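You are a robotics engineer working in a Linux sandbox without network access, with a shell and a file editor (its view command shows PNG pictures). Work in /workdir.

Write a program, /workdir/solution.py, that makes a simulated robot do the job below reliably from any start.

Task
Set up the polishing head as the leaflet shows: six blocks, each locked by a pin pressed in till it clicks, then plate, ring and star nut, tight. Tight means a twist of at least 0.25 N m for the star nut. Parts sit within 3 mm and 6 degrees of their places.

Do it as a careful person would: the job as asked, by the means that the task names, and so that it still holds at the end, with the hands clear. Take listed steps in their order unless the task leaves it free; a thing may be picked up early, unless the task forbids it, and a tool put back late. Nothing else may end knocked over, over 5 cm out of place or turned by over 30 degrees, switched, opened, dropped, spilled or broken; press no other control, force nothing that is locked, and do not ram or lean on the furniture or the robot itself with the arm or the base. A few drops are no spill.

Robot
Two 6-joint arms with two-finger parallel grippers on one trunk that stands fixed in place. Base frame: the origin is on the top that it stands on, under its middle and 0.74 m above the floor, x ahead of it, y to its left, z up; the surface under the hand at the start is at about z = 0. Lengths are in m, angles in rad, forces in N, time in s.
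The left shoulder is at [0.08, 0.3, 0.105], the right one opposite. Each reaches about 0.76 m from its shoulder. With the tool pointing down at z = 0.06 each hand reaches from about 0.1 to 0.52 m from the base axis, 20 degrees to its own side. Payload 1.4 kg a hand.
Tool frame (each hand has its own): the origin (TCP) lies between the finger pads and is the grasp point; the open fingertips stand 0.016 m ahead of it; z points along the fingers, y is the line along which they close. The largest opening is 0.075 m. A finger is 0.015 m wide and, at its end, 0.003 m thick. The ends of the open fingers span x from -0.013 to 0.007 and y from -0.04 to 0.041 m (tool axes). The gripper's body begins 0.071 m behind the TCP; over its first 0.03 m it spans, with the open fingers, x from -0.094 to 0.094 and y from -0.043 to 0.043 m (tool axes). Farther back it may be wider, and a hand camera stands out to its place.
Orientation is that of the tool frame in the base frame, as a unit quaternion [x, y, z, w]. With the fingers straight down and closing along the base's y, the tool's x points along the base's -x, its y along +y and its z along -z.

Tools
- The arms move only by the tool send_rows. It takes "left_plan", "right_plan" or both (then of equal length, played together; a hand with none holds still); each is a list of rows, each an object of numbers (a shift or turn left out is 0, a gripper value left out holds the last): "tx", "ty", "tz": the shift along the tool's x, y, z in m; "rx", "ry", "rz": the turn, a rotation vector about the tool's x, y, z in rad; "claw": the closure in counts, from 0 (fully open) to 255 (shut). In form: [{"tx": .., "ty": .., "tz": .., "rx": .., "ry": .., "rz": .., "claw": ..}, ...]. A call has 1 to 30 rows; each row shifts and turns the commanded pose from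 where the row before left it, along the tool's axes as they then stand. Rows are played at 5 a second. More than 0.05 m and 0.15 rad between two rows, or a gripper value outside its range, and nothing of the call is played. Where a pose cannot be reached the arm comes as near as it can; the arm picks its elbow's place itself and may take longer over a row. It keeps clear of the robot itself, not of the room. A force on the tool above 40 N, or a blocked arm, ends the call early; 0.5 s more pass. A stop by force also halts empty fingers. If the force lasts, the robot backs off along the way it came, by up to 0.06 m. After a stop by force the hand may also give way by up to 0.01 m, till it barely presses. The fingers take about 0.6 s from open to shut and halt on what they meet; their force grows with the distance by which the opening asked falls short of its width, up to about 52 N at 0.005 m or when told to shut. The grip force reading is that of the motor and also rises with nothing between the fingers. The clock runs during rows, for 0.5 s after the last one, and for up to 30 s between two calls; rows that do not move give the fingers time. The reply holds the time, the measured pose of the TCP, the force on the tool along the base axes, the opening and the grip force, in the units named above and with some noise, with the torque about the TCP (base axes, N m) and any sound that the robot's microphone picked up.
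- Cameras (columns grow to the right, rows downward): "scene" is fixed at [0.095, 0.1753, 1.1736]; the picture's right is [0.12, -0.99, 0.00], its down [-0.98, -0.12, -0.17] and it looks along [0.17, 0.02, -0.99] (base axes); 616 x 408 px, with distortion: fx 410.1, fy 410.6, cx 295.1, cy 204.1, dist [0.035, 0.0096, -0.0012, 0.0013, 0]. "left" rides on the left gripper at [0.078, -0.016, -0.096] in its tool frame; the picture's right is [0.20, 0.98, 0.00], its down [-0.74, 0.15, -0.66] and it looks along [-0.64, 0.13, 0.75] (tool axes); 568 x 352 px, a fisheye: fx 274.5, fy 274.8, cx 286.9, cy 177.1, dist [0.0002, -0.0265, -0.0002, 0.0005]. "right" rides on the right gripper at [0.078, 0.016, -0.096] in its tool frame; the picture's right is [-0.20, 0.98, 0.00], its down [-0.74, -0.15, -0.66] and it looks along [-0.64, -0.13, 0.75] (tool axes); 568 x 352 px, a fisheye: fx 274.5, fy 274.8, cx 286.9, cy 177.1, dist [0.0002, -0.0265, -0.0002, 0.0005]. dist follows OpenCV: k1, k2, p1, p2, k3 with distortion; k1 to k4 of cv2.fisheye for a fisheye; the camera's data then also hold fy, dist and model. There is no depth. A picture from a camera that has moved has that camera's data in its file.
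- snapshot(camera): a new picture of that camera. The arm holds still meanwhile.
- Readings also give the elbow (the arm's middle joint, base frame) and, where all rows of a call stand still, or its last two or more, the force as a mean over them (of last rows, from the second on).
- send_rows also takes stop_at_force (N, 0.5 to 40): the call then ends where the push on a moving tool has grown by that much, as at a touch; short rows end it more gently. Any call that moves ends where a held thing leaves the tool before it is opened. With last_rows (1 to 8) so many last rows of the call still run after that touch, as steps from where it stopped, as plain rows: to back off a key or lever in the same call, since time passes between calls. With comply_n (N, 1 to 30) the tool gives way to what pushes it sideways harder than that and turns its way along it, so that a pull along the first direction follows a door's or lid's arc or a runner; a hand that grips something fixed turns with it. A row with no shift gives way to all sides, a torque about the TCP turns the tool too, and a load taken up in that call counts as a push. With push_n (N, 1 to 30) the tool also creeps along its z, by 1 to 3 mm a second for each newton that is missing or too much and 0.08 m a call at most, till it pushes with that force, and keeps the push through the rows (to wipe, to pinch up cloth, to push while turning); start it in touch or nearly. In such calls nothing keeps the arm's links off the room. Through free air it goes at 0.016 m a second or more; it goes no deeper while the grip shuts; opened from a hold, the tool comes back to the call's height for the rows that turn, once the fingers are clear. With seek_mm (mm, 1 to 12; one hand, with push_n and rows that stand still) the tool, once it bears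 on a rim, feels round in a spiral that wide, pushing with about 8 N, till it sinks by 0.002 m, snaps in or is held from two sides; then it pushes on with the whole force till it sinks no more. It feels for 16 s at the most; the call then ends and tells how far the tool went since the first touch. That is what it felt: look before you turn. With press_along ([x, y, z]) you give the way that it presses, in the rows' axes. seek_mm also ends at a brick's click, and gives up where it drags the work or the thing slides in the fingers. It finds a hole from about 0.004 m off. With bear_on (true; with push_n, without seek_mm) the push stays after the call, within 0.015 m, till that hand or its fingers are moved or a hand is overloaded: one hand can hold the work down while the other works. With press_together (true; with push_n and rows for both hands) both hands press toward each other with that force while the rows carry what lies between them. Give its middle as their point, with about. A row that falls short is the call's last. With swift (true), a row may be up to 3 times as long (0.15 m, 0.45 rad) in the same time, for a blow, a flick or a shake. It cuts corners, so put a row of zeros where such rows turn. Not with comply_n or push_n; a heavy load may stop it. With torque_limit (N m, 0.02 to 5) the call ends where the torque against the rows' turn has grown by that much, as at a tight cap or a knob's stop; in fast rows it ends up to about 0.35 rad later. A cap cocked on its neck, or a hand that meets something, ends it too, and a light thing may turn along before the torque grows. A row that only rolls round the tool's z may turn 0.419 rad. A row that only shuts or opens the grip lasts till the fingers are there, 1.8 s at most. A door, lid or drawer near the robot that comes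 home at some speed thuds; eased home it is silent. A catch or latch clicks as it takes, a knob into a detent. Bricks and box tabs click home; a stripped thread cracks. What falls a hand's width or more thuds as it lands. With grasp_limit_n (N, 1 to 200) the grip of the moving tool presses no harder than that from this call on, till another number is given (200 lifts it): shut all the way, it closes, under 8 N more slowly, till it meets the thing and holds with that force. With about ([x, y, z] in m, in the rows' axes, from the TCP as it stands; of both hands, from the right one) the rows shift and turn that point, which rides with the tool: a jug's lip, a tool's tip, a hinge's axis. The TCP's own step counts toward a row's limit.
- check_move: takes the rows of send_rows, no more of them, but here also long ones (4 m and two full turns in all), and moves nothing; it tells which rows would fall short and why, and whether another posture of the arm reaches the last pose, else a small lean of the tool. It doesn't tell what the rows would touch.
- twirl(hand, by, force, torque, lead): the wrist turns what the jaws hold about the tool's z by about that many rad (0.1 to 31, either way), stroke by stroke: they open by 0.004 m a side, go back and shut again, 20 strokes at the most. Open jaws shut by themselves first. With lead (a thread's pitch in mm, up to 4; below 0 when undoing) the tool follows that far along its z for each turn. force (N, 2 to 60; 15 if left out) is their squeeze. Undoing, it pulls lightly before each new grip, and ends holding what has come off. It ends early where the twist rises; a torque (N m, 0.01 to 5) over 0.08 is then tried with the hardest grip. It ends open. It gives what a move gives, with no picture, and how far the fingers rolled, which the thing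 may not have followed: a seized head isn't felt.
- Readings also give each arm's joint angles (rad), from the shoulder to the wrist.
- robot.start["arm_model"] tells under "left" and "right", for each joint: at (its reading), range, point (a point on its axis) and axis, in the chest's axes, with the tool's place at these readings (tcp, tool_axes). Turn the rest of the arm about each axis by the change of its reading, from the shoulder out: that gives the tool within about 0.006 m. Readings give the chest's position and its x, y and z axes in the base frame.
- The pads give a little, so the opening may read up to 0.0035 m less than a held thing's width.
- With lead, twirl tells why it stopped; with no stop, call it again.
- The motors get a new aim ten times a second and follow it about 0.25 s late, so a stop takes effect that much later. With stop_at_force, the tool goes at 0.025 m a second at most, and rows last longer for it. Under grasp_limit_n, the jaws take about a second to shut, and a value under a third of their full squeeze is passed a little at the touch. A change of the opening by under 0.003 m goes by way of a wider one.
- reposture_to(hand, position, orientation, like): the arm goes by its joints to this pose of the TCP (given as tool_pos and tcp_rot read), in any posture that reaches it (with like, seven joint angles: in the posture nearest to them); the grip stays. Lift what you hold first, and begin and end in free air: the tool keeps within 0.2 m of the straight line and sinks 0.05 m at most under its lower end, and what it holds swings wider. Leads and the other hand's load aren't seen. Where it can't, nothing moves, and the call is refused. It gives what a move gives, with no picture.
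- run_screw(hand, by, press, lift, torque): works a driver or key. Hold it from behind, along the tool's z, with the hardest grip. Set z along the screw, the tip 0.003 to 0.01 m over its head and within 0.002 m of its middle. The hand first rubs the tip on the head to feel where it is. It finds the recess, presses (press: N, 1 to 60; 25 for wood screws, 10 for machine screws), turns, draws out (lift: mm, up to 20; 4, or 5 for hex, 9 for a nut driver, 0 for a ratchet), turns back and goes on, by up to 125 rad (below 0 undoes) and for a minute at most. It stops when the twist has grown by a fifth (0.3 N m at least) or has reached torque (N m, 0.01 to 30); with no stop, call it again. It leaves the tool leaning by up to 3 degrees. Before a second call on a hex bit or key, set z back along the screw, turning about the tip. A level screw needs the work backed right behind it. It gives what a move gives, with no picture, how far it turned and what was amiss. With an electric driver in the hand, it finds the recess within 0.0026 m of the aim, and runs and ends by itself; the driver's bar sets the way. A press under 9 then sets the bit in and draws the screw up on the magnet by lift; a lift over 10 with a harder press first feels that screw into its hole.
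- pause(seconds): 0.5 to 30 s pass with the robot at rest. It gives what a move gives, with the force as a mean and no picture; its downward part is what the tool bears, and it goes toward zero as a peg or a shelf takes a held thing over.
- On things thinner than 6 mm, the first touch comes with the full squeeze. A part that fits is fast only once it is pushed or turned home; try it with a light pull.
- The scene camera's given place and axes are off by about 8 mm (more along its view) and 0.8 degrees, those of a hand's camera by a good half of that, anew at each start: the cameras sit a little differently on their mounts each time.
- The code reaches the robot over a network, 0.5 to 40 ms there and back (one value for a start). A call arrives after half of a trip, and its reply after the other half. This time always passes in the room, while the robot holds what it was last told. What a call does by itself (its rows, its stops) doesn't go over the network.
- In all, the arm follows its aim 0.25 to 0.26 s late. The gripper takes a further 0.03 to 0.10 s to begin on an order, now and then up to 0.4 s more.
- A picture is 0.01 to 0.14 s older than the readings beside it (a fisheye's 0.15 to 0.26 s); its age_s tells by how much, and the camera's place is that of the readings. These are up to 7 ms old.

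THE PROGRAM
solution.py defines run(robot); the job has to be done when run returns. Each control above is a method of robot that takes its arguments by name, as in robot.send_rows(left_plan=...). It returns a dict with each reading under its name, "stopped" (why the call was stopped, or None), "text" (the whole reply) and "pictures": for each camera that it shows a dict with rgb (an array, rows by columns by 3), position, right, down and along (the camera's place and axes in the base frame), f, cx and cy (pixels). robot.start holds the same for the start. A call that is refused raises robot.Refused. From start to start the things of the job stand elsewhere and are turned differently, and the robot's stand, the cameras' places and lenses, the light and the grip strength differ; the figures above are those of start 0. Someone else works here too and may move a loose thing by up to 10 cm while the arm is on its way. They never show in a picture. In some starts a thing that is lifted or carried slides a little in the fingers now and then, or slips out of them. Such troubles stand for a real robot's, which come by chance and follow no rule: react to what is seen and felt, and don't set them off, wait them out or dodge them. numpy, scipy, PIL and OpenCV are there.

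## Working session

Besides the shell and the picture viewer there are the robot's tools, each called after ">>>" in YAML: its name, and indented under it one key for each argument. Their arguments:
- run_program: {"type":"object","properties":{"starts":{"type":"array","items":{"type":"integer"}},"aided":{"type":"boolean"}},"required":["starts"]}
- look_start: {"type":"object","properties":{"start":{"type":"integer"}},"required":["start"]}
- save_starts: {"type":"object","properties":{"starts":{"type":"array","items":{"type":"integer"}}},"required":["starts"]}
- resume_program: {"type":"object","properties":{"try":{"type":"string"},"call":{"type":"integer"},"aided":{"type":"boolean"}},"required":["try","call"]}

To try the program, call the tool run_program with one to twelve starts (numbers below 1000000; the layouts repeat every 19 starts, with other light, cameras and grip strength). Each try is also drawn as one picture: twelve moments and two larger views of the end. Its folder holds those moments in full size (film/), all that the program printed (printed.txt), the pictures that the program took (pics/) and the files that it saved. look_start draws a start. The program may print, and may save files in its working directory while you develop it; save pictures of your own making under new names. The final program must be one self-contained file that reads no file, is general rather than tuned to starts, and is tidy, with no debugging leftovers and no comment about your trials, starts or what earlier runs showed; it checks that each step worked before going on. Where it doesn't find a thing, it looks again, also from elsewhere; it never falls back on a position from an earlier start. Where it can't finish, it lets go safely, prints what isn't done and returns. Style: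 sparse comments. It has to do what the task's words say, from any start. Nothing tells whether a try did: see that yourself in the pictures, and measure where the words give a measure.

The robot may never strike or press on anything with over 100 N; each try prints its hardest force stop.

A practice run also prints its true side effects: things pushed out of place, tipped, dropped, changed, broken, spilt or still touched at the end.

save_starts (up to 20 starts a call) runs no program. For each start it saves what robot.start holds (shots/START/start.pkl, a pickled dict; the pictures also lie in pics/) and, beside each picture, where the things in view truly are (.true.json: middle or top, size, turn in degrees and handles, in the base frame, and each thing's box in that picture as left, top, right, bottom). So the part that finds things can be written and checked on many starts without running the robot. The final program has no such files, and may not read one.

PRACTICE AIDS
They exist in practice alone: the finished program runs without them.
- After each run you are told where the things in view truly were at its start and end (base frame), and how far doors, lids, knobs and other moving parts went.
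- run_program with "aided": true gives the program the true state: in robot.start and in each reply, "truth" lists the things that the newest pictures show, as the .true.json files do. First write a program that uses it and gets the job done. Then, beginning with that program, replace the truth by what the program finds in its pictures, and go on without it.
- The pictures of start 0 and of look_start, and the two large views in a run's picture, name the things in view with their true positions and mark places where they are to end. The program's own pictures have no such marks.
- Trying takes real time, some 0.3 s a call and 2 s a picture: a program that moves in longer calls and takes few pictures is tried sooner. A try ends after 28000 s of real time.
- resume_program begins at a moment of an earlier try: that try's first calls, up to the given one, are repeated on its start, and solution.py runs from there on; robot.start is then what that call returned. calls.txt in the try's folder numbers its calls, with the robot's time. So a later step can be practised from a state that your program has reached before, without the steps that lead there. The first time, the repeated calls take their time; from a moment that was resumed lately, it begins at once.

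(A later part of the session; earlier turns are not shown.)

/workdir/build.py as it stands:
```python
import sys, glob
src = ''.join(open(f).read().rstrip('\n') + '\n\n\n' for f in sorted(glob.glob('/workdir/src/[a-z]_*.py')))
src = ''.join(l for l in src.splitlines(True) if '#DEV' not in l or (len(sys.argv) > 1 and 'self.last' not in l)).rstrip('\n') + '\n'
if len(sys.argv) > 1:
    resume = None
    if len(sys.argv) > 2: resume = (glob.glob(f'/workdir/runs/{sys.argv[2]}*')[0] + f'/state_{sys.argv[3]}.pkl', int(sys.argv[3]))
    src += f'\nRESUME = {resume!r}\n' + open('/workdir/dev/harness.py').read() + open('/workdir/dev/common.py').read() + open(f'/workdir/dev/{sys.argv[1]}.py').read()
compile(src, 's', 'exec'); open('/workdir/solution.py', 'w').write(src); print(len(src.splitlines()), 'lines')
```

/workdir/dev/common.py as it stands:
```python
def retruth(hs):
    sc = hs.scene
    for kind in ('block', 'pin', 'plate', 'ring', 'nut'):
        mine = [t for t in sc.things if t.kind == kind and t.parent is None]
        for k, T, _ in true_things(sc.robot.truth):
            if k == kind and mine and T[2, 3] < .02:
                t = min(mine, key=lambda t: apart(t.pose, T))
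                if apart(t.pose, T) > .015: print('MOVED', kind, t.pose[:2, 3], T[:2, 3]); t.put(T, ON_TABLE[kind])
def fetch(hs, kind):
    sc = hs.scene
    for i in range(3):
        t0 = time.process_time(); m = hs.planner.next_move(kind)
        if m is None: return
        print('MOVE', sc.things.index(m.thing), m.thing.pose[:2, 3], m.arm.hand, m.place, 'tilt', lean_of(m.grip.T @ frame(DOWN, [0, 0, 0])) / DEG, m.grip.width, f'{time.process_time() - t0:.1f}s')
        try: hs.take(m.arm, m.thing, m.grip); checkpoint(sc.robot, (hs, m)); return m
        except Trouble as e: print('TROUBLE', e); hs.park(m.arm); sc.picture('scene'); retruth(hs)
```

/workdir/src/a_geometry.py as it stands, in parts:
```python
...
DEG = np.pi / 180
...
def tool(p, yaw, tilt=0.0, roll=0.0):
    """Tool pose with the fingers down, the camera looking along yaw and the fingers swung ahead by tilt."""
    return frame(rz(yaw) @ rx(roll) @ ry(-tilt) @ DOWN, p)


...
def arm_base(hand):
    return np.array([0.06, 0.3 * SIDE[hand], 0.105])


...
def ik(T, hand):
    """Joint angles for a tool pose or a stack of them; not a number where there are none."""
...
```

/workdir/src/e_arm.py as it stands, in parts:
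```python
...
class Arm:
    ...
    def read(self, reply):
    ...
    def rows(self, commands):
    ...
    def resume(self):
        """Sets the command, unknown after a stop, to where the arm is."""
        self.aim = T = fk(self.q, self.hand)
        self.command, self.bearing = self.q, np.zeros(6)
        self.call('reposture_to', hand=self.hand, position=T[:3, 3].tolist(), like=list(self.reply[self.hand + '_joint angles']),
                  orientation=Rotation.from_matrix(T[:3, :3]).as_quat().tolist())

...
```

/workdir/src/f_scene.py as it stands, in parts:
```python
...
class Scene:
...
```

View /workdir/v/a.png

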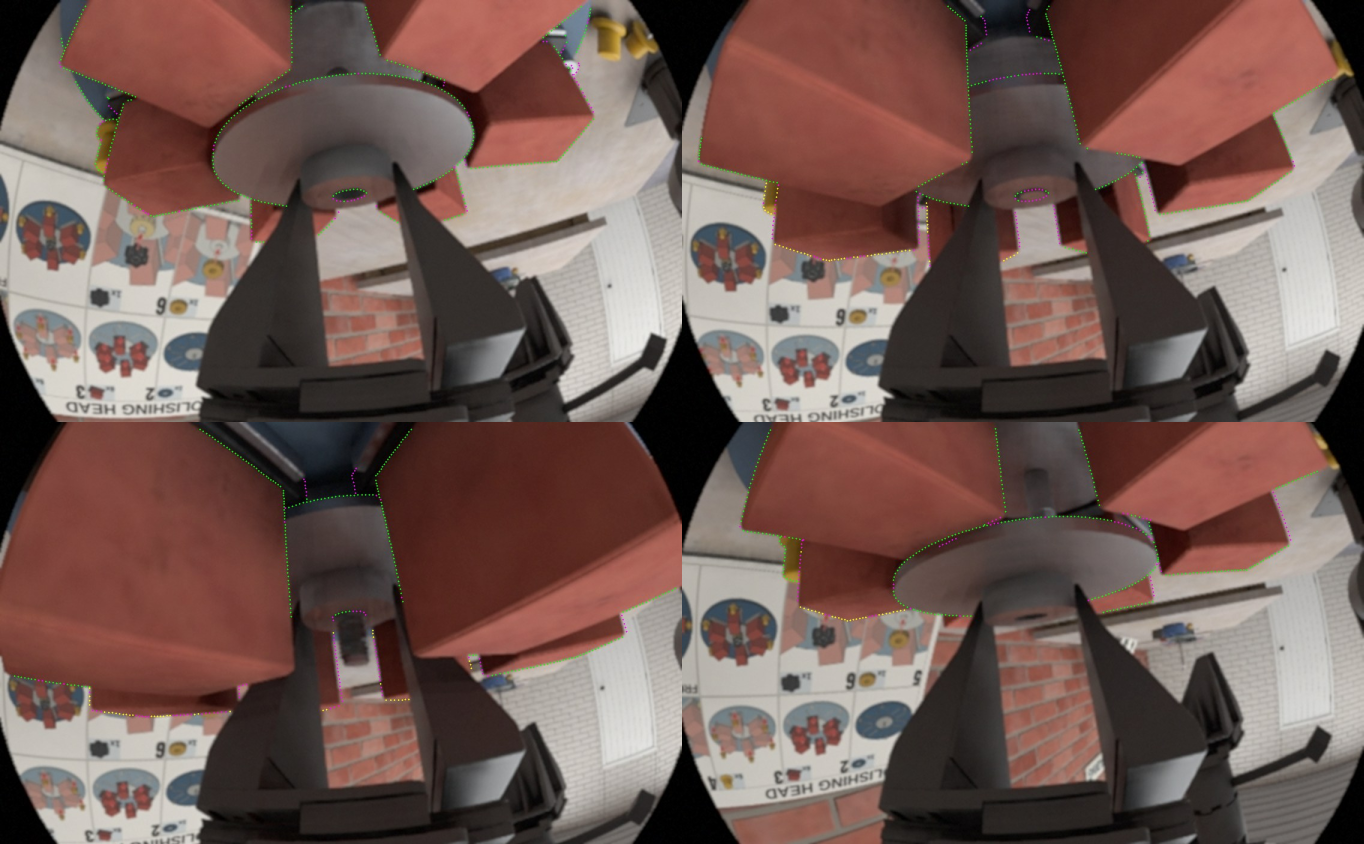

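```bash
cd /workdir && cat > dev/x13.py <<'E'
def main(robot):
    sc = Scene(robot); L, R = sc.arms['left'], sc.arms['right']; rng = np.random.default_rng(1); out = []
    for a in (L, R): a.resume()
    def go(qs, n, tag):
        plans = {}; q0 = {a.hand: a.q for a in (L, R)}
        for a, q in zip((L, R), qs):
            path = list(np.linspace(a.command, q, n + 1)[1:]) + [q] * 3; plans[a.hand + '_plan'] = a.rows(path); a.command = q
        m = max(map(len, plans.values()))
        for k in plans: plans[k] += [{}] * (m - len(plans[k]))
        r = robot.send_rows(**plans)
        for a in (L, R): a.read(r); out.append((a.hand, tag, n, q0[a.hand], a.q, a.command))
    for r, z, tilt in ((.18, .2, 0), (.26, .18, 0), (.34, .17, .1), (.41, .17, .25), (.47, .17, .45), (.52, .17, .6)):
        mid = [ik(tool(arm_base(a.hand) * [1, 1, 0] + [r * np.cos(p), r * np.sin(p), z], p, tilt), a.hand) for a, p in ((L, .6), (R, .05))]
        go(mid, 10, -1)
        for k in range(5):
            s = rng.choice([-1, 1], 6) * np.array([2.5, 2.5, 3, 3, 3, 3]) * DEG
            if k < 2: s[1:4] = np.array([2.5, -4, 3] if k else [2.5, 3, -3]) * DEG
            n = (3, 3, 3, 8, 1)[k]
            go([q + s for q in mid], n, r); go([q - s for q in mid], n, r)
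    pickle.dump(out, open('band.pkl', 'wb'))
E
python3 build.py x13; tail -10 /tmp/a.txt
```

```text
1419 lines
9 48s blL10:0.3/12 blL20:0.2/11 blL10:0.3/12 blL10:0.4/8 blL10:0.3/12 blL10:0.1/12 piR30:3.8/1 piL22:3.0/4 piR12:1.1/6 piL8:0.9/8 piL15:0.8/7 piL15:1.0/7 plR22:0.5/8 riR22:1.0/5 nuR15>relay(0.16,-0.04) nuL0:1.8/4
10 36s blL20:0.5/12 blL20:0.5/12 blL20:0.1/12 blL10:0.5/12 blL20:0.2/11 blL20:0.5/12 piL15:4.0/6 piR15:2.2/7 piL30:1.4/5 piR30:1.0/5 piR0:0.8/9 piR0:0.7/9 plR15:0.3/8 riR15:0.8/5 nuR0:2.7/4
11 27s blL20:0.4/12 blL20:0.4/12 blL20:0.4/12 blL20:0.2/11 blL20:0.2/12 blL10:0.7/8 piR30:4.5/1 piL30:4.1/1 piL30:0.9/5 piR12:0.9/8 piL12:0.8/8 piR30:0.9/5 plR22:0.5/8 riR22:0.9/5 **nut STUCK**
12 33s blL10:0.3/12 blL20:0.2/11 blL10:0.3/12 blL10:0.3/8 blL20:0.1/12 blL10:0.3/8 piL15:2.6/6 piR12:1.7/8 piL30:1.2/5 piL0:0.8/9 piL15:0.6/7 piR30:0.8/5 plR30:1.1/5 riR30:1.2/5 nuR15>relay(0.18,0.04) nuL0:1.7/4
13 28s blL10:0.4/12 blL0:0.5/12 blL10:0.1/12 blL10:0.1/12 blL10:0.1/12 **block STUCK** piL15:0.6/7 piL15:0.6/7 piL0:0.5/9 piL8:0.5/8 piL8:0.5/8 plL22:0.3/8 riL22:0.8/5 nuL0:1.4/4
14 36s blL10:0.6/12 blL10:0.3/12 blL10:0.2/12 blL10:0.2/12 blL10:0.1/12 blL25>relay(0.34,0.42) blL20>relay(0.24,-0.16) blR30:0.2/12 piR30:4.4/1 piL8:2.4/8 piR12:1.2/6 piL15:0.7/7 piL15:0.7/7 piL0:0.6/9 plR30:0.6/7 riR30:0.9/5 nuR15>relay(0.16,-0.02) nuL0:1.8/4
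15 27s blL10:0.3/12 blL20:0.2/11 blL10:0.2/12 blL20:0.2/12 blL10:0.2/12 blL10:0.2/12 piL15:2.6/6 piL12:2.1/4 piL15:1.1/7 piL15:0.8/7 piL8:0.9/8 piL0:0.5/9 plL22:0.3/8 riR30:1.2/5 nuR22>relay(0.18,0.04) nuL0:1.7/4
16 33s blL20:0.3/12 blL20:0.6/12 blR20:0.2/12 blL10:0.8/8 blL20:0.8/12 blL20:0.2/11 piR15:2.7/6 piR12:1.1/6 piR15:0.9/7 piL0:0.8/9 piR8:1.6/5 piR0:0.6/9 plR15:0.3/8 riR15:0.8/5 nuR0:2.1/4
17 19s blL10:0.2/12 blL10:0.2/12 blL10:0.3/12 blL10:0.1/12 **block STUCK** piL12:2.2/4 piL15:2.5/6 piL15:0.7/7 piL15:0.7/7 piR8:0.3/8 piL8:0.2/8 plR22:0.6/8 riR22:1.0/5 nuR15>relay(0.16,-0.02) nuL0:1.5/4
18 34s blL30:0.2/12 blL20:0.2/11 blL20:0.2/12 blL10:0.3/12 blL10:0.2/12 blL10:0.2/12 piL12:2.3/4 piL15:2.6/6 piL15:1.1/7 piL15:1.0/7 piR12:1.2/6 piL0:0.5/9 plR30:0.8/7 riR30:1.1/5 nuR15>relay(0.18,0.02) nuL0:1.9/4
```

>>> run_program:
  starts: [0,1,3,4]

```text
start 0: the program ran to its end; ended at 128 s after 68 calls; force stops 0; side effects: none; picture: runs/022_start0/film.png
truly, at the start (base frame, m): polishing head middle [0.336, 0.141, 0.04], turned -85.0 degrees; abrasive block middle [0.255, 0.341, 0.029], turned 178.0 degrees; abrasive block middle [0.133, 0.468, 0.029], turned 149.0 degrees; abrasive block middle [0.264, 0.606, 0.029], turned 96.0 degrees; abrasive block middle [0.408, 0.356, 0.029], turned 40.0 degrees; abrasive block middle [0.347, 0.472, 0.029], turned -40.0 degrees; abrasive block middle [0.462, 0.475, 0.029], turned 94.0 degrees; clamp plate middle [0.438, -0.139, 0.008], turned -13.0 degrees; water ring middle [0.468, -0.241, 0.006], turned -103.0 degrees; lock pin middle [0.179, -0.07, 0.021], turned -109.0 degrees; lock pin middle [0.161, -0.121, 0.021], turned -109.0 degrees; lock pin middle [0.292, -0.329, 0.017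], turned -169.0 degrees; lock pin middle [0.23, -0.088, 0.021], turned -109.0 degrees; lock pin middle [0.212, -0.139, 0.021], turned -109.0 degrees; lock pin middle [0.315, -0.252, 0.017], turned 117.0 degrees; star nut middle [0.403, -0.335, 0.008], turned -25.0 degrees
truly, at the end (base frame, m): polishing head middle [0.336, 0.141, 0.04], turned -85.0 degrees; abrasive block middle [0.255, 0.341, 0.029], turned 178.0 degrees; abrasive block middle [0.133, 0.468, 0.029], turned 149.0 degrees; abrasive block middle [0.264, 0.606, 0.029], turned 96.0 degrees; abrasive block middle [0.408, 0.356, 0.029], turned 40.0 degrees; abrasive block middle [0.347, 0.472, 0.029], turned -40.0 degrees; abrasive block middle [0.462, 0.475, 0.029], turned 94.0 degrees; clamp plate middle [0.438, -0.139, 0.008], turned -13.0 degrees; water ring middle [0.468, -0.241, 0.006], turned -103.0 degrees; lock pin middle [0.179, -0.07, 0.021], turned -109.0 degrees; lock pin middle [0.161, -0.121, 0.021], turned -109.0 degrees; lock pin middle [0.292, -0.329, 0.017], turned -169.0 degrees; lock pin middle [0.23, -0.088, 0.021], turned -109.0 degrees; lock pin middle [0.212, -0.139, 0.021], turned -109.0 degrees; lock pin middle [0.315, -0.252, 0.017], turned 117.0 degrees; star nut middle [0.403, -0.335, 0.008], turned -25.0 degrees
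  [3] send_rows: left hand out of reach, approached as far as the arm can: row 7 (row 7: joint 4 at its end (1 is at the shoulder); short by 0.012 m and 0.035 rad) | right hand out of reach, approached as far as the arm can: row 7 (row 7: joint 4 at its end (1 is at the shoulder); short by 0.018 m and 0.0 rad)
  [5] send_rows: left hand out of reach, approached as far as the arm can: row 2 (row 2: joint 4 at its end (1 is at the shoulder); short by 0.006 m and 0.017 rad)
  [6] send_rows: right hand out of reach, approached as far as the arm can: row 1 (row 1: joint 4 at its end (1 is at the shoulder); short by 0.004 m and 0.052 rad)
  [39] send_rows: right hand out of reach, approached as far as the arm can: row 1 (row 1: joint 4 at its end (1 is at the shoulder); short by 0.01 m and 0.052 rad)
  [53] send_rows: left hand out of reach, approached as far as the arm can: row 3 (row 3: the arm can't take that pose from this posture; short by 0.008 m and 0.017 rad)
  [61] send_rows: left hand out of reach, approached as far as the arm can: row 1 (row 1: the arm can't take that pose from this posture; short by 0.007 m and 0.035 rad)
END calls 68 sim 127.7 real 102 waiting 102

start 1: the program ran to its end; ended at 129 s after 68 calls; force stops 0; side effects: none; picture: runs/022_start1/film.png
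truly, at the start (base frame, m): polishing head middle [0.359, 0.152, 0.04], turned 97.0 degrees; abrasive block middle [0.167, 0.385, 0.029], turned -143.0 degrees; abrasive block middle [0.305, 0.418, 0.029], turned -103.0 degrees; abrasive block middle [0.095, 0.509, 0.029], turned -84.0 degrees; abrasive block middle [0.434, 0.362, 0.029], turned 2.0 degrees; abrasive block middle [0.437, 0.445, 0.029], turned 5.0 degrees; abrasive block middle [0.475, 0.589, 0.029], turned -172.0 degrees; clamp plate middle [0.483, -0.115, 0.008], turned -18.0 degrees; water ring middle [0.596, -0.106, 0.006], turned 69.0 degrees; lock pin middle [0.272, -0.058, 0.021], turned -83.0 degrees; lock pin middle [0.279, -0.112, 0.021], turned -83.0 degrees; lock pin middle [0.155, -0.12, 0.017], turned 143.0 degrees; lock pin middle [0.326, -0.052, 0.021], turned -83.0 degrees; lock pin middle [0.332, -0.106, 0.021], turned -83.0 degrees; lock pin middle [0.387, -0.253, 0.017], turned 106.0 degrees; star nut middle [0.435, -0.325, 0.008], turned 131.0 degrees
truly, at the end (base frame, m): polishing head middle [0.359, 0.152, 0.04], turned 97.0 degrees; abrasive block middle [0.167, 0.385, 0.029], turned -143.0 degrees; abrasive block middle [0.305, 0.418, 0.029], turned -103.0 degrees; abrasive block middle [0.095, 0.509, 0.029], turned -84.0 degrees; abrasive block middle [0.434, 0.362, 0.029], turned 2.0 degrees; abrasive block middle [0.437, 0.445, 0.029], turned 5.0 degrees; abrasive block middle [0.475, 0.589, 0.029], turned -172.0 degrees; clamp plate middle [0.483, -0.115, 0.008], turned -18.0 degrees; water ring middle [0.596, -0.106, 0.006], turned 69.0 degrees; lock pin middle [0.272, -0.058, 0.021], turned -83.0 degrees; lock pin middle [0.279, -0.112, 0.021], turned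 -83.0 degrees; lock pin middle [0.155, -0.12, 0.017], turned 143.0 degrees; lock pin middle [0.326, -0.052, 0.021], turned -83.0 degrees; lock pin middle [0.332, -0.106, 0.021], turned -83.0 degrees; lock pin middle [0.387, -0.253, 0.017], turned 106.0 degrees; star nut middle [0.435, -0.325, 0.008], turned 131.0 degrees
  [3] send_rows: right hand out of reach, approached as far as the arm can: row 6 (row 6: joint 4 at its end (1 is at the shoulder); short by 0.006 m and 0.0 rad)
  [5] send_rows: right hand out of reach, approached as far as the arm can: row 3 (row 3: joint 4 at its end (1 is at the shoulder); short by 0.019 m and 0.07 rad)
  [6] send_rows: left hand out of reach, approached as far as the arm can: row 2 (row 2: joint 4 at its end (1 is at the shoulder); short by 0.005 m and 0.052 rad) | right hand out of reach, approached as far as the arm can: row 2 (row 2: joint 4 at its end (1 is at the shoulder); short by 0.005 m and 0.052 rad)
  [21] send_rows: left hand out of reach, approached as far as the arm can: row 8 (row 8: joint 4 at its end (1 is at the shoulder); short by 0.006 m and 0.017 rad)
  [28] send_rows: right hand out of reach, approached as far as the arm can: row 3 (row 3: joint 4 at its end (1 is at the shoulder); short by 0.014 m and 0.035 rad)
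  [39] send_rows: right hand out of reach, approached as far as the arm can: row 2 (row 2: joint 4 at its end (1 is at the shoulder); short by 0.008 m and 0.035 rad)
  [53] send_rows: left hand out of reach, approached as far as the arm can: row 3 (row 3: the arm can't take that pose from this posture; short by 0.007 m and 0.017 rad) | right hand out of reach, approached as far as the arm can: row 3 (row 3: the arm can't take that pose from this posture; short by 0.019 m and 0.052 rad)
  [61] send_rows: right hand out of reach, approached as far as the arm can: row 2 (row 2: the arm can't take that pose from this posture; short by 0.007 m and 0.035 rad)
END calls 68 sim 129.2 real 100 waiting 99

start 3: the program ran to its end; ended at 128 s after 68 calls; force stops 0; side effects: none; picture: runs/022_start3/film.png
truly, at the start (base frame, m): polishing head middle [0.34, 0.15, 0.04], turned -90.0 degrees; abrasive block middle [0.164, 0.389, 0.029], turned -59.0 degrees; abrasive block middle [0.263, 0.486, 0.029], turned 68.0 degrees; abrasive block middle [0.243, 0.63, 0.029], turned -43.0 degrees; abrasive block middle [0.458, 0.351, 0.029], turned 18.0 degrees; abrasive block middle [0.341, 0.342, 0.029], turned 2.0 degrees; abrasive block middle [0.44, 0.484, 0.029], turned 117.0 degrees; clamp plate middle [0.434, -0.071, 0.008], turned 96.0 degrees; water ring middle [0.417, -0.184, 0.006], turned -22.0 degrees; lock pin middle [0.089, -0.007, 0.017], turned -39.0 degrees; lock pin middle [0.261, -0.095, 0.021], turned -87.0 degrees; lock pin middle [0.182, -0.03, 0.017], turned -107.0 degrees; lock pin middle [0.312, -0.038, 0.021], turned -87.0 degrees; lock pin middle [0.315, -0.092, 0.021], turned -87.0 degrees; lock pin middle [0.318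, -0.146, 0.021], turned -87.0 degrees; star nut middle [0.394, -0.275, 0.008], turned -109.0 degrees
truly, at the end (base frame, m): polishing head middle [0.34, 0.15, 0.04], turned -90.0 degrees; abrasive block middle [0.164, 0.389, 0.029], turned -59.0 degrees; abrasive block middle [0.263, 0.486, 0.029], turned 68.0 degrees; abrasive block middle [0.243, 0.63, 0.029], turned -43.0 degrees; abrasive block middle [0.458, 0.351, 0.029], turned 18.0 degrees; abrasive block middle [0.341, 0.342, 0.029], turned 2.0 degrees; abrasive block middle [0.44, 0.484, 0.029], turned 117.0 degrees; clamp plate middle [0.434, -0.071, 0.008], turned 96.0 degrees; water ring middle [0.417, -0.184, 0.006], turned -22.0 degrees; lock pin middle [0.089, -0.007, 0.017], turned -39.0 degrees; lock pin middle [0.261, -0.095, 0.021], turned -87.0 degrees; lock pin middle [0.182, -0.03, 0.017], turned -107.0 degrees; lock pin middle [0.312, -0.038, 0.021], turned -87.0 degrees; lock pin middle [0.315, -0.092, 0.021], turned -87.0 degrees; lock pin middle [0.318, -0.146, 0.021], turned -87.0 degrees; leaflet middle [0.678, 0.043, 0.133], turned -82.0 degrees
  [3] send_rows: left hand out of reach, approached as far as the arm can: row 7 (row 7: joint 4 at its end (1 is at the shoulder); short by 0.009 m and 0.017 rad) | right hand out of reach, approached as far as the arm can: row 7 (row 7: joint 4 at its end (1 is at the shoulder); short by 0.018 m and 0.0 rad)
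  [5] send_rows: right hand out of reach, approached as far as the arm can: row 2 (row 2: joint 4 at its end (1 is at the shoulder); short by 0.005 m and 0.017 rad)
  [6] send_rows: left hand out of reach, approached as far as the arm can: row 1 (row 1: joint 4 at its end (1 is at the shoulder); short by 0.005 m and 0.052 rad)
  [39] send_rows: right hand out of reach, approached as far as the arm can: row 1 (row 1: joint 4 at its end (1 is at the shoulder); short by 0.009 m and 0.052 rad)
  [53] send_rows: right hand out of reach, approached as far as the arm can: row 3 (row 3: the arm can't take that pose from this posture; short by 0.011 m and 0.017 rad)
  [61] send_rows: left hand out of reach, approached as far as the arm can: row 2 (row 2: the arm can't take that pose from this posture; short by 0.007 m and 0.035 rad) | right hand out of reach, approached as far as the arm can: row 2 (row 2: the arm can't take that pose from this posture; short by 0.007 m and 0.035 rad)
END calls 68 sim 128.2 real 102 waiting 101

start 4: the program ran to its end; ended at 124 s after 68 calls; force stops 0; side effects: none; picture: runs/022_start4/film.png
truly, at the start (base frame, m): polishing head middle [0.389, 0.146, 0.04], turned -93.0 degrees; abrasive block middle [0.275, 0.343, 0.029], turned 179.0 degrees; abrasive block middle [0.272, 0.444, 0.029], turned -30.0 degrees; abrasive block middle [0.143, 0.45, 0.029], turned 24.0 degrees; abrasive block middle [0.455, 0.368, 0.029], turned -8.0 degrees; abrasive block middle [0.518, 0.461, 0.029], turned -148.0 degrees; abrasive block middle [0.413, 0.509, 0.029], turned -56.0 degrees; clamp plate middle [0.454, -0.081, 0.008], turned -102.0 degrees; water ring middle [0.482, -0.254, 0.006], turned 37.0 degrees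; lock pin middle [0.292, -0.094, 0.021], turned -95.0 degrees; lock pin middle [0.287, -0.148, 0.021], turned -95.0 degrees; lock pin middle [0.07, -0.073, 0.017], turned -145.0 degrees; lock pin middle [0.346, -0.099, 0.021], turned -95.0 degrees; lock pin middle [0.341, -0.152, 0.021], turned -95.0 degrees; lock pin middle [0.337, -0.206, 0.021], turned -95.0 degrees; star nut middle [0.331, -0.307, 0.008], turned -160.0 degrees
truly, at the end (base frame, m): polishing head middle [0.389, 0.146, 0.04], turned -93.0 degrees; abrasive block middle [0.275, 0.343, 0.029], turned 179.0 degrees; abrasive block middle [0.272, 0.444, 0.029], turned -30.0 degrees; abrasive block middle [0.143, 0.45, 0.029], turned 24.0 degrees; abrasive block middle [0.455, 0.368, 0.029], turned -8.0 degrees; abrasive block middle [0.518, 0.461, 0.029], turned -148.0 degrees; abrasive block middle [0.413, 0.509, 0.029], turned -56.0 degrees; clamp plate middle [0.454, -0.081, 0.008], turned -102.0 degrees; water ring middle [0.482, -0.254, 0.006], turned 37.0 degrees; lock pin middle [0.292, -0.094, 0.021], turned -95.0 degrees; lock pin middle [0.287, -0.148, 0.021], turned -95.0 degrees; lock pin middle [0.07, -0.073, 0.017], turned -145.0 degrees; lock pin middle [0.346, -0.099, 0.021], turned -95.0 degrees; lock pin middle [0.341, -0.152, 0.021], turned -95.0 degrees; lock pin middle [0.337, -0.206, 0.021], turned -95.0 degrees; star nut middle [0.331, -0.307, 0.008], turned -160.0 degrees
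  [3] send_rows: right hand out of reach, approached as far as the arm can: row 6 (row 6: joint 4 at its end (1 is at the shoulder); short by 0.007 m and 0.0 rad)
  [5] send_rows: left hand out of reach, approached as far as the arm can: row 3 (row 3: joint 4 at its end (1 is at the shoulder); short by 0.019 m and 0.07 rad) | right hand out of reach, approached as far as the arm can: row 3 (row 3: joint 4 at its end (1 is at the shoulder); short by 0.018 m and 0.07 rad)
  [6] send_rows: right hand out of reach, approached as far as the arm can: row 2 (row 2: joint 4 at its end (1 is at the shoulder); short by 0.005 m and 0.052 rad)
  [20] send_rows: left hand out of reach, approached as far as the arm can: row 3 (row 3: joint 4 at its end (1 is at the shoulder); short by 0.006 m and 0.035 rad)
  [28] send_rows: right hand out of reach, approached as far as the arm can: row 2 (row 2: joint 4 at its end (1 is at the shoulder); short by 0.007 m and 0.017 rad)
  [39] send_rows: left hand out of reach, approached as far as the arm can: row 1 (row 1: joint 4 at its end (1 is at the shoulder); short by 0.01 m and 0.052 rad)
  [50] send_rows: right hand out of reach, approached as far as the arm can: row 2 (row 2: the arm can't take that pose from this posture; short by 0.006 m and 0.017 rad)
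  [53] send_rows: left hand out of reach, approached as far as the arm can: row 3 (row 3: the arm can't take that pose from this posture; short by 0.009 m and 0.017 rad)
  [58] send_rows: right hand out of reach, approached as far as the arm can: row 10 (row 10: the arm can't take that pose from this posture; short by 0.008 m and 0.0 rad)
  [61] send_rows: left hand out of reach, approached as far as the arm can: row 2 (row 2: the arm can't take that pose from this posture; short by 0.007 m and 0.035 rad) | right hand out of reach, approached as far as the arm can: row 2 (row 2: the arm can't take that pose from this posture; short by 0.006 m and 0.035 rad)
END calls 68 sim 124.4 real 99 waiting 98
```

```bash
cd /workdir; ls; ls src dev runs; wc -l src/*.py; cat build.py
```

```text
build.py
dev
pics
runs
shots
solution.py
src
start0
v
dev:
ba2.py
ba3.py
ba4.py
ba5.py
ba6.py
base0.py
cams5.pkl
common.py
e1.py
e2.py
e3.py
e4.py
ed.py
harness.py
headba.py
headfit.pkl
k1.pkl
k1.py
k2.py
k3.py
k4.py
k5.py
k6.py
k7.py
k8.py
kin0.py
lay.pkl
lib.py
lib0.py
mont.py
o1.txt
o2.txt
plansim.py
r1.py
shapes.py
t.py
vis0.py
x1.py
x10.py
x11.py
x12.py
x13.py
x2.py
x3.py
x4.py
x5.py
x6.py
x7.py
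x8.py
x9.py

runs:
002_start18
003_start18
004_start10
005_start10
006_start10
007_start10
008_start0
009_start0
010_start0
011_start0
012_start0
013_start0
014_start0
015_start0
016_start0
017_start0
018_start0
019_start0
020_start0
021_start0
022_start0
022_start1
022_start3
022_start4

src:
a_geometry.py
b_vision.py
c_shapes.py
d_estimate.py
e_arm.py
f_scene.py
g_plan.py
i_job.py
j_fit.py
  162 src/a_geometry.py
  203 src/b_vision.py
   97 src/c_shapes.py
   76 src/d_estimate.py
  198 src/e_arm.py
  130 src/f_scene.py
  267 src/g_plan.py
  109 src/i_job.py
   67 src/j_fit.py
 1309 total
import sys, glob
src = ''.join(open(f).read().rstrip('\n') + '\n\n\n' for f in sorted(glob.glob('/workdir/src/[a-z]_*.py')))
src = ''.join(l for l in src.splitlines(True) if '#DEV' not in l or (len(sys.argv) > 1 and 'self.last' not in l)).rstrip('\n') + '\n'
if len(sys.argv) > 1:
    resume = None
    if len(sys.argv) > 2: resume = (glob.glob(f'/workdir/runs/{sys.argv[2]}*')[0] + f'/state_{sys.argv[3]}.pkl', int(sys.argv[3]))
    src += f'\nRESUME = {resume!r}\n' + open('/workdir/dev/harness.py').read() + open('/workdir/dev/common.py').read() + open(f'/workdir/dev/{sys.argv[1]}.py').read()
compile(src, 's', 'exec'); open('/workdir/solution.py', 'w').write(src); print(len(src.splitlines()), 'lines')
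```

```bash
cd /workdir; cat src/a_geometry.py src/e_arm.py
```

```text
"""Sets up the polishing head: six blocks, six lock pins, clamp plate, water ring and star nut."""
import functools
import itertools
import time
from types import SimpleNamespace

import cv2
import numpy as np
from scipy.optimize import least_squares, linear_sum_assignment
from scipy.spatial import ConvexHull
from scipy.spatial.transform import Rotation

MM = 0.001
DEG = np.pi / 180
UP = np.array([0.0, 0.0, 1.0])
DOWN = np.diag([-1.0, 1.0, -1.0])


# ---------------------------------------------------------------- poses

def rx(a):
    c, s = np.cos(a), np.sin(a)
    return np.array([[1, 0, 0], [0, c, -s], [0, s, c]])


def ry(a):
    c, s = np.cos(a), np.sin(a)
    return np.array([[c, 0, s], [0, 1, 0], [-s, 0, c]])


def rz(a):
    c, s = np.cos(a), np.sin(a)
    return np.array([[c, -s, 0], [s, c, 0], [0, 0, 1]])


def rot(v):
    return cv2.Rodrigues(np.array(v, float))[0]


def rotvec(R):
    s = np.array([R[2, 1] - R[1, 2], R[0, 2] - R[2, 0], R[1, 0] - R[0, 1]]) / 2
    sine, cosine = np.linalg.norm(s), (np.trace(R) - 1) / 2
    if cosine < -0.9:
        return Rotation.from_matrix(R).as_rotvec()
    return s * (np.arctan2(sine, cosine) / sine if sine > 1e-12 else 1.0)


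def frame(R, p):
    T = np.eye(4)
    T[:3, :3], T[:3, 3] = R, p
    return T


def shift(x=0.0, y=0.0, z=0.0):
    return frame(np.eye(3), [x, y, z])


def upright(p, yaw=0.0):
    return frame(rz(yaw), p)


def inv(T):
    return frame(T[:3, :3].T, -T[:3, :3].T @ T[:3, 3])


def apply(T, X):
    return np.asarray(X) @ T[:3, :3].T + T[:3, 3]


def twist(x):
    return frame(rot(x[3:]), x[:3])


def untwist(T):
    return np.r_[T[:3, 3], rotvec(T[:3, :3])]


def adjoint(T):
    R, A = T[:3, :3], np.zeros((6, 6))
    A[:3, :3], A[3:, 3:], A[:3, 3:] = R, R, np.cross(T[:3, 3], R.T).T
    return A


def between(A, B, share):
    return frame(A[:3, :3] @ rot(share * rotvec(A[:3, :3].T @ B[:3, :3])), A[:3, 3] + share * (B[:3, 3] - A[:3, 3]))


def unit(v):
    return v / (np.linalg.norm(v, axis=-1, keepdims=True) + 1e-12)


def wrap(a, period=2 * np.pi):
    return (a + period / 2) % period - period / 2


def yaw_of(T):
    return np.arctan2(T[1, 0] - T[0, 1], T[0, 0] + T[1, 1])


def lean_of(T):
    return np.arccos(np.clip(T[2, 2], -1, 1))


def apart(A, B):
    return np.linalg.norm(A[:2, 3] - B[:2, 3])


def tool(p, yaw, tilt=0.0, roll=0.0):
    """Tool pose with the fingers down, the camera looking along yaw and the fingers swung ahead by tilt."""
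    return frame(rz(yaw) @ rx(roll) @ ry(-tilt) @ DOWN, p)


# ---------------------------------------------------------------- arm kinematics

SIDE = {'left': 1.0, 'right': -1.0}
UPPER_ARM, FOREARM, WRIST_DROP, ELBOW_BEND = 0.264, 0.2522, 0.074, 0.2403
WRIST_TO_TCP = np.array([0.044, 0.0, 0.1662])
LOW = np.array([-2.58, -1.53, 0.035, -1.535, -1.535, -2.059])
HIGH = np.array([2.58, 2.05, 3.05, 1.535, 1.535, 2.059])


def arm_base(hand):
    return np.array([0.06, 0.3 * SIDE[hand], 0.105])


def chain(q, hand):
    """Shoulder, elbow, forearm end, wrist centre and the tool pose."""
    A = rz(q[0])
    shoulder = arm_base(hand) + 0.02 * A[:, 0]
    elbow = shoulder + UPPER_ARM * A @ ry(q[1])[:, 2]
    end = elbow + FOREARM * A @ ry(q[1] + q[2] - ELBOW_BEND)[:, 2]
    A = A @ ry(q[1] + q[2] + q[3] - np.pi)
    wrist = end - WRIST_DROP * A[:, 2]
    R = A @ rx(q[4]) @ rz(q[5]) @ DOWN
    return shoulder, elbow, end, wrist, frame(R, wrist + R @ WRIST_TO_TCP)


def fk(q, hand):
    return chain(q, hand)[4]


def joint_twists(q, hand):
    """How the tool moves in its own frame for each joint's turn."""
    back = inv(fk(q, hand))
    return np.array([untwist(back @ fk(q + step, hand)) for step in 1e-5 * np.eye(6)]).T / 1e-5


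def ik(T, hand):
    """Joint angles for a tool pose or a stack of them; not a number where there are none."""
    R = T[..., :3, :3]
    x, y, z = np.moveaxis(T[..., :3, 3] - R @ WRIST_TO_TCP - arm_base(hand), -1, 0)
    pan = np.arctan2(y, x)
    c, s = np.cos(pan), np.sin(pan)
    across = c[..., None] * R[..., 1, :] - s[..., None] * R[..., 0, :]
    pitch = np.arctan2(-c * R[..., 0, 2] - s * R[..., 1, 2], -R[..., 2, 2])
    x, z = np.hypot(x, y) - 0.02 + WRIST_DROP * np.sin(pitch), z + WRIST_DROP * np.cos(pitch)
    c = (x * x + z * z - UPPER_ARM ** 2 - FOREARM ** 2) / (2 * UPPER_ARM * FOREARM)
    bend = np.arccos(np.where(abs(c) > 1, np.nan, c))
    lift = np.arctan2(x, z) - np.arctan2(FOREARM * np.sin(bend), UPPER_ARM + FOREARM * c)
    elbow = bend + ELBOW_BEND
    return np.stack([pan, lift, elbow, pitch + np.pi - lift - elbow, np.arcsin(np.clip(across[..., 2], -1, 1)),
                     np.arctan2(-across[..., 0], across[..., 1])], -1)
# ---------------------------------------------------------------- the arms

OPEN = 0.075
FRICTION = np.array([[-0.35, -1.1, -1.2, -0.75, -0.55, -0.55], [0.35, 0.85, 0.75, 0.75, 0.55, 0.55]]) * DEG
BACKLASH = np.array([0.12, 0.1, 0.1, 0.08, 0.08, 0.06]) * DEG
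WEIGHT = {'block': 1.5, 'pin': 0.3, 'plate': 3.0, 'ring': 0.6, 'nut': 0.3}
STIFFNESS = np.array([80.0, 80.0, 80.0, 10.0, 10.0, 10.0])
GEAR_GIVE = 0.06
LOCAL_ERROR, LOCAL_RANGE = 0.25 * DEG, 40 * DEG


class Trouble(Exception):
    """A step could not be done as planned."""


class Arm:
    """Moves in the joints' own readings. The true joints differ by offsets, sag and a local error, all estimated."""

    def __init__(self, robot, estimate, hand):
        self.robot, self.hand = robot, hand
        self.errors = np.r_[np.zeros(6), np.zeros(4), np.zeros(6)]
        estimate.add(self, np.r_[np.full(6, 2.2 * DEG), np.full(4, 0.03), np.full(6, LOCAL_ERROR)])
        self.q, self.snapped = None, False
        self.read(robot.start)
        self.command, self.aim, self.bearing = self.q, fk(self.q, hand), np.zeros(6)
        self.friction, self.drag, self.held = FRICTION.copy(), np.zeros((2, 6)), None
        reading = frame(Rotation.from_quat(robot.start[hand + '_tcp_rot']).as_matrix(), robot.start[hand + '_tool_pos'])
        mount = inv(reading) @ View(robot.start['pictures'][hand]).given
        self.camera = Body(estimate, mount, spread(4, 4, 0.4, 0.4), self)
        self.fingers = Body(estimate, np.eye(4), np.zeros(6), self, 'fingers')

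    def read(self, reply):
        a, s = reply[self.hand + '_joint angles'], SIDE[self.hand]
        q = np.array([-s * a[0], a[1], a[3], a[4], s * (a[5] - np.pi / 2), s * a[6]])
        if self.q is not None:
            keep = np.exp(-np.linalg.norm(q - self.q) / LOCAL_RANGE)
            self.errors[10:] *= keep
            self.estimate.loosen(slice(self.span.stop - 6, self.span.stop), np.full(6, LOCAL_ERROR * np.sqrt(1 - keep ** 2)), keep)
        self.q, self.reply = q, reply
        self.width = reply[self.hand + '_grip_width']
        self.force = np.array(reply.get(self.hand + '_mean force', reply[self.hand + '_ft_force']))

    def error_terms(self, q):
        _, lift, elbow, wrist, sway, _ = np.moveaxis(q, -1, 0)
        forearm = np.sin(lift + elbow - ELBOW_BEND) - 1
        terms = np.broadcast_to(np.c_[np.eye(6), np.zeros((6, 4)), np.eye(6)], q.shape + (16,)).copy()
        for k, sag in enumerate(((np.sin(lift) + forearm) / 2, forearm, -np.sin(lift + elbow + wrist), np.sin(sway))):
            terms[..., 1 + k, 6 + k] = sag
        return terms

    def true_joints(self, q):
        return q + self.error_terms(q) @ self.errors

    def slack(self, q, lag):
        """What the gears give under the torque that lag and gravity put on them."""
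        q = self.true_joints(q)
        gravity = np.array([0, -0.055, -0.05, 0.185 * np.sin(q[1:4].sum() - np.pi), 0.113 * np.sin(q[4]), 0])
        return GEAR_GIVE * lag + BACKLASH * (np.tanh((lag + gravity) / (0.15 * DEG)) + [0, 1, 1, 0, 0, 0])

    @property
    def links(self):
        return self.q - self.slack(self.q, self.command - self.q)

    @property
    def pose(self):
        return fk(self.true_joints(self.links), self.hand)

    def jacobian(self):
        J = np.zeros((6, len(self.estimate.P)))
        J[:, self.span] = joint_twists(self.true_joints(self.q), self.hand) @ self.error_terms(self.q)
        return J

    def nudge(self, step):
        self.errors += step

    def joints_for(self, T):
        """The joint readings at which the tool truly has this pose."""
        q = ik(T, self.hand)
        return q - self.error_terms(q) @ self.errors

    def outline(self, width=None):
        """Points all over the hand and what it holds."""
        points = hand_points(self.hand, round(width or self.width, 3))
        return np.vstack([points, apply(self.held.T, load_points(self.held.kind))]) if self.held else points

    def call(self, name, **arguments):
        reply = getattr(self.robot, name)(**arguments)
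        self.read(reply)
        self.snapped |= any('heard' in line and ('snap' in line or 'click' in line) for line in reply['text'].splitlines())
        return reply

    def rows(self, commands):
        rows = []
        for q in commands:
            start, T = self.aim, fk(q, self.hand)
            step = untwist(inv(start) @ T)
            n = int(max(np.linalg.norm(step[:3]) / 0.048, np.linalg.norm(step[3:]) / 0.145)) + 1
            for k in range(1, n + 1):
                step = untwist(inv(self.aim) @ between(start, T, k / n)).round(4)
                self.aim = self.aim @ twist(step)
                rows.append(dict(zip(('tx', 'ty', 'tz', 'rx', 'ry', 'rz'), step.tolist())))
        return rows

    def play(self, commands, check=False):
        rows = self.rows(commands)
        self.command = commands[-1]
        for first in range(0, len(rows), 30):
            plan = {self.hand + '_plan': rows[first:first + 30]}
            if check and 'fall short' in self.robot.check_move(**plan)['text']:
                self.resume()
                raise Trouble(f'the {self.hand} arm cannot go that way')
            reply = self.call('send_rows', **plan)
            if reply['stopped'] or 'out of reach' in reply['text']:
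                self.resume()
                raise Trouble(f'the {self.hand} arm was stopped')
        return reply

    def resume(self):
        """Sets the command, unknown after a stop, to where the arm is."""
        self.aim = T = fk(self.q, self.hand)
        self.command, self.bearing = self.q, np.zeros(6)
        self.call('reposture_to', hand=self.hand, position=T[:3, 3].tolist(), like=list(self.reply[self.hand + '_joint angles']),
                  orientation=Rotation.from_matrix(T[:3, :3]).as_quat().tolist())

    def follow(self, path, push=None, rest=3, check=False):
        """Plays a joint path with commands that run ahead by what friction holds back.

        push: the further lead that exerts a force at the end. Without it the way is free and the friction is learned."""
        start, last = self.q, self.links
        lead, commands, run = self.command - self.q - self.bearing, [], np.zeros(6)
        self.drag *= np.exp(-(np.linalg.norm(path[-1] - start) / LOCAL_RANGE) ** 2)
        band, bearing = np.sort(self.friction + self.drag, 0), np.zeros(6) if push is None else push.copy()
        if self.held:
            bearing += self.bear(WEIGHT[self.held.kind] * UP, self.held.T[:3, 3], path[-1])
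        for q, extra in zip(path, np.linspace(self.bearing, bearing, len(path) + 1)[1:]):
            lead = np.clip(lead + 10 * (q - last), *band)
            run = np.where(run * (q - last) >= 0, run, 0) + q - last
            commands.append(np.clip(q + lead + extra + self.slack(q, lead + extra), LOW + 0.004, HIGH - 0.004))
            last = q
        self.bearing = bearing
        reply = self.play(commands + commands[-1:] * rest, check)
        if push is None and rest > 1:
            side = np.array([[-1], [1]])
            slid = (side * run > 0.25 * DEG) & (abs(self.q - start) > 0.15 * DEG)
            error = slid * np.clip(self.command - self.q - bearing - band, -1.5 * DEG, 1.5 * DEG)
            self.friction = FRICTION * np.clip((self.friction + 0.25 * error) / FRICTION, 0.4, 1.8)
            self.drag = np.clip(self.drag + 0.6 * error, -1.5 * DEG, 1.5 * DEG)
        return reply

    def bear(self, force, point, q=None):
        """The lead of the command at which a point of the tool exerts this force."""
        return self.motion(point, q)[:3].T @ force / STIFFNESS

    def line(self, T, step=0.012, start=None):
        start = self.pose if start is None else start
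        size = untwist(inv(start) @ T)
        n = int(max(np.linalg.norm(size[:3]) / step, np.linalg.norm(size[3:]) / (5 * step))) + 1
        path = self.joints_for(np.array([between(start, T, k / n) for k in range(1, n + 1)]))
        if np.isnan(path).any():
            raise Trouble(f'the {self.hand} arm cannot reach that far')
        return list(path)

    def glide(self, T, step=0.012, push=None, rest=3):
        return self.follow(self.line(T, step), push, rest)

    def miss(self, T, point=np.zeros(3)):
        """What is left to go for a point of the tool, and the turn that is left, in the base frame."""
        pose = self.pose
        return np.r_[apply(T, point) - apply(pose, point), rotvec(T[:3, :3] @ pose[:3, :3].T)]

    def motion(self, point, q=None):
        """How a point of the tool shifts and turns in the base frame for each joint's turn."""
        q = self.true_joints(self.q if q is None else q)
        return np.kron(np.eye(2), fk(q, self.hand)[:3, :3]) @ adjoint(shift(*-point)) @ joint_twists(q, self.hand)

    def settle(self, T, tolerance, point=np.zeros(3), tries=4):
        """Works off what friction left. Shoulder and elbow move by jerks, so the wrist does the fine part."""
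        for _ in range(tries):
            miss = self.miss(T, point)
            if np.linalg.norm(miss / tolerance) < 1.3:
                return True
            A, b = self.motion(point) / tolerance[:, None], miss / tolerance
            for free in ([0, 3, 4, 5], [0, 1, 3, 4, 5], [0, 1, 2, 3, 4, 5]):
                step = np.zeros(6)
                step[free] = np.linalg.solve(A[:, free].T @ A[:, free] + np.eye(len(free)) / (1.5 * DEG) ** 2, A[:, free].T @ b)
                if np.linalg.norm(A @ step - b) < 0.8:
                    break
            self.follow([self.links + step])
        return np.linalg.norm(self.miss(T, point) / tolerance) < 1.3

    def press(self, force, **options):
        """Lets the robot push straight down by itself, then takes the command over again."""
        along = self.pose[:3, :3].T @ -UP
        self.call('send_rows', **{self.hand + '_plan': [{}] * 8}, push_n=force, press_along=along.tolist(), **options)
        self.resume()

    def claw(self, width):
        self.call('send_rows', **{self.hand + '_plan': [{'claw': round(255 * (1 - np.clip(width / OPEN, 0, 1)))}, {}]})
```

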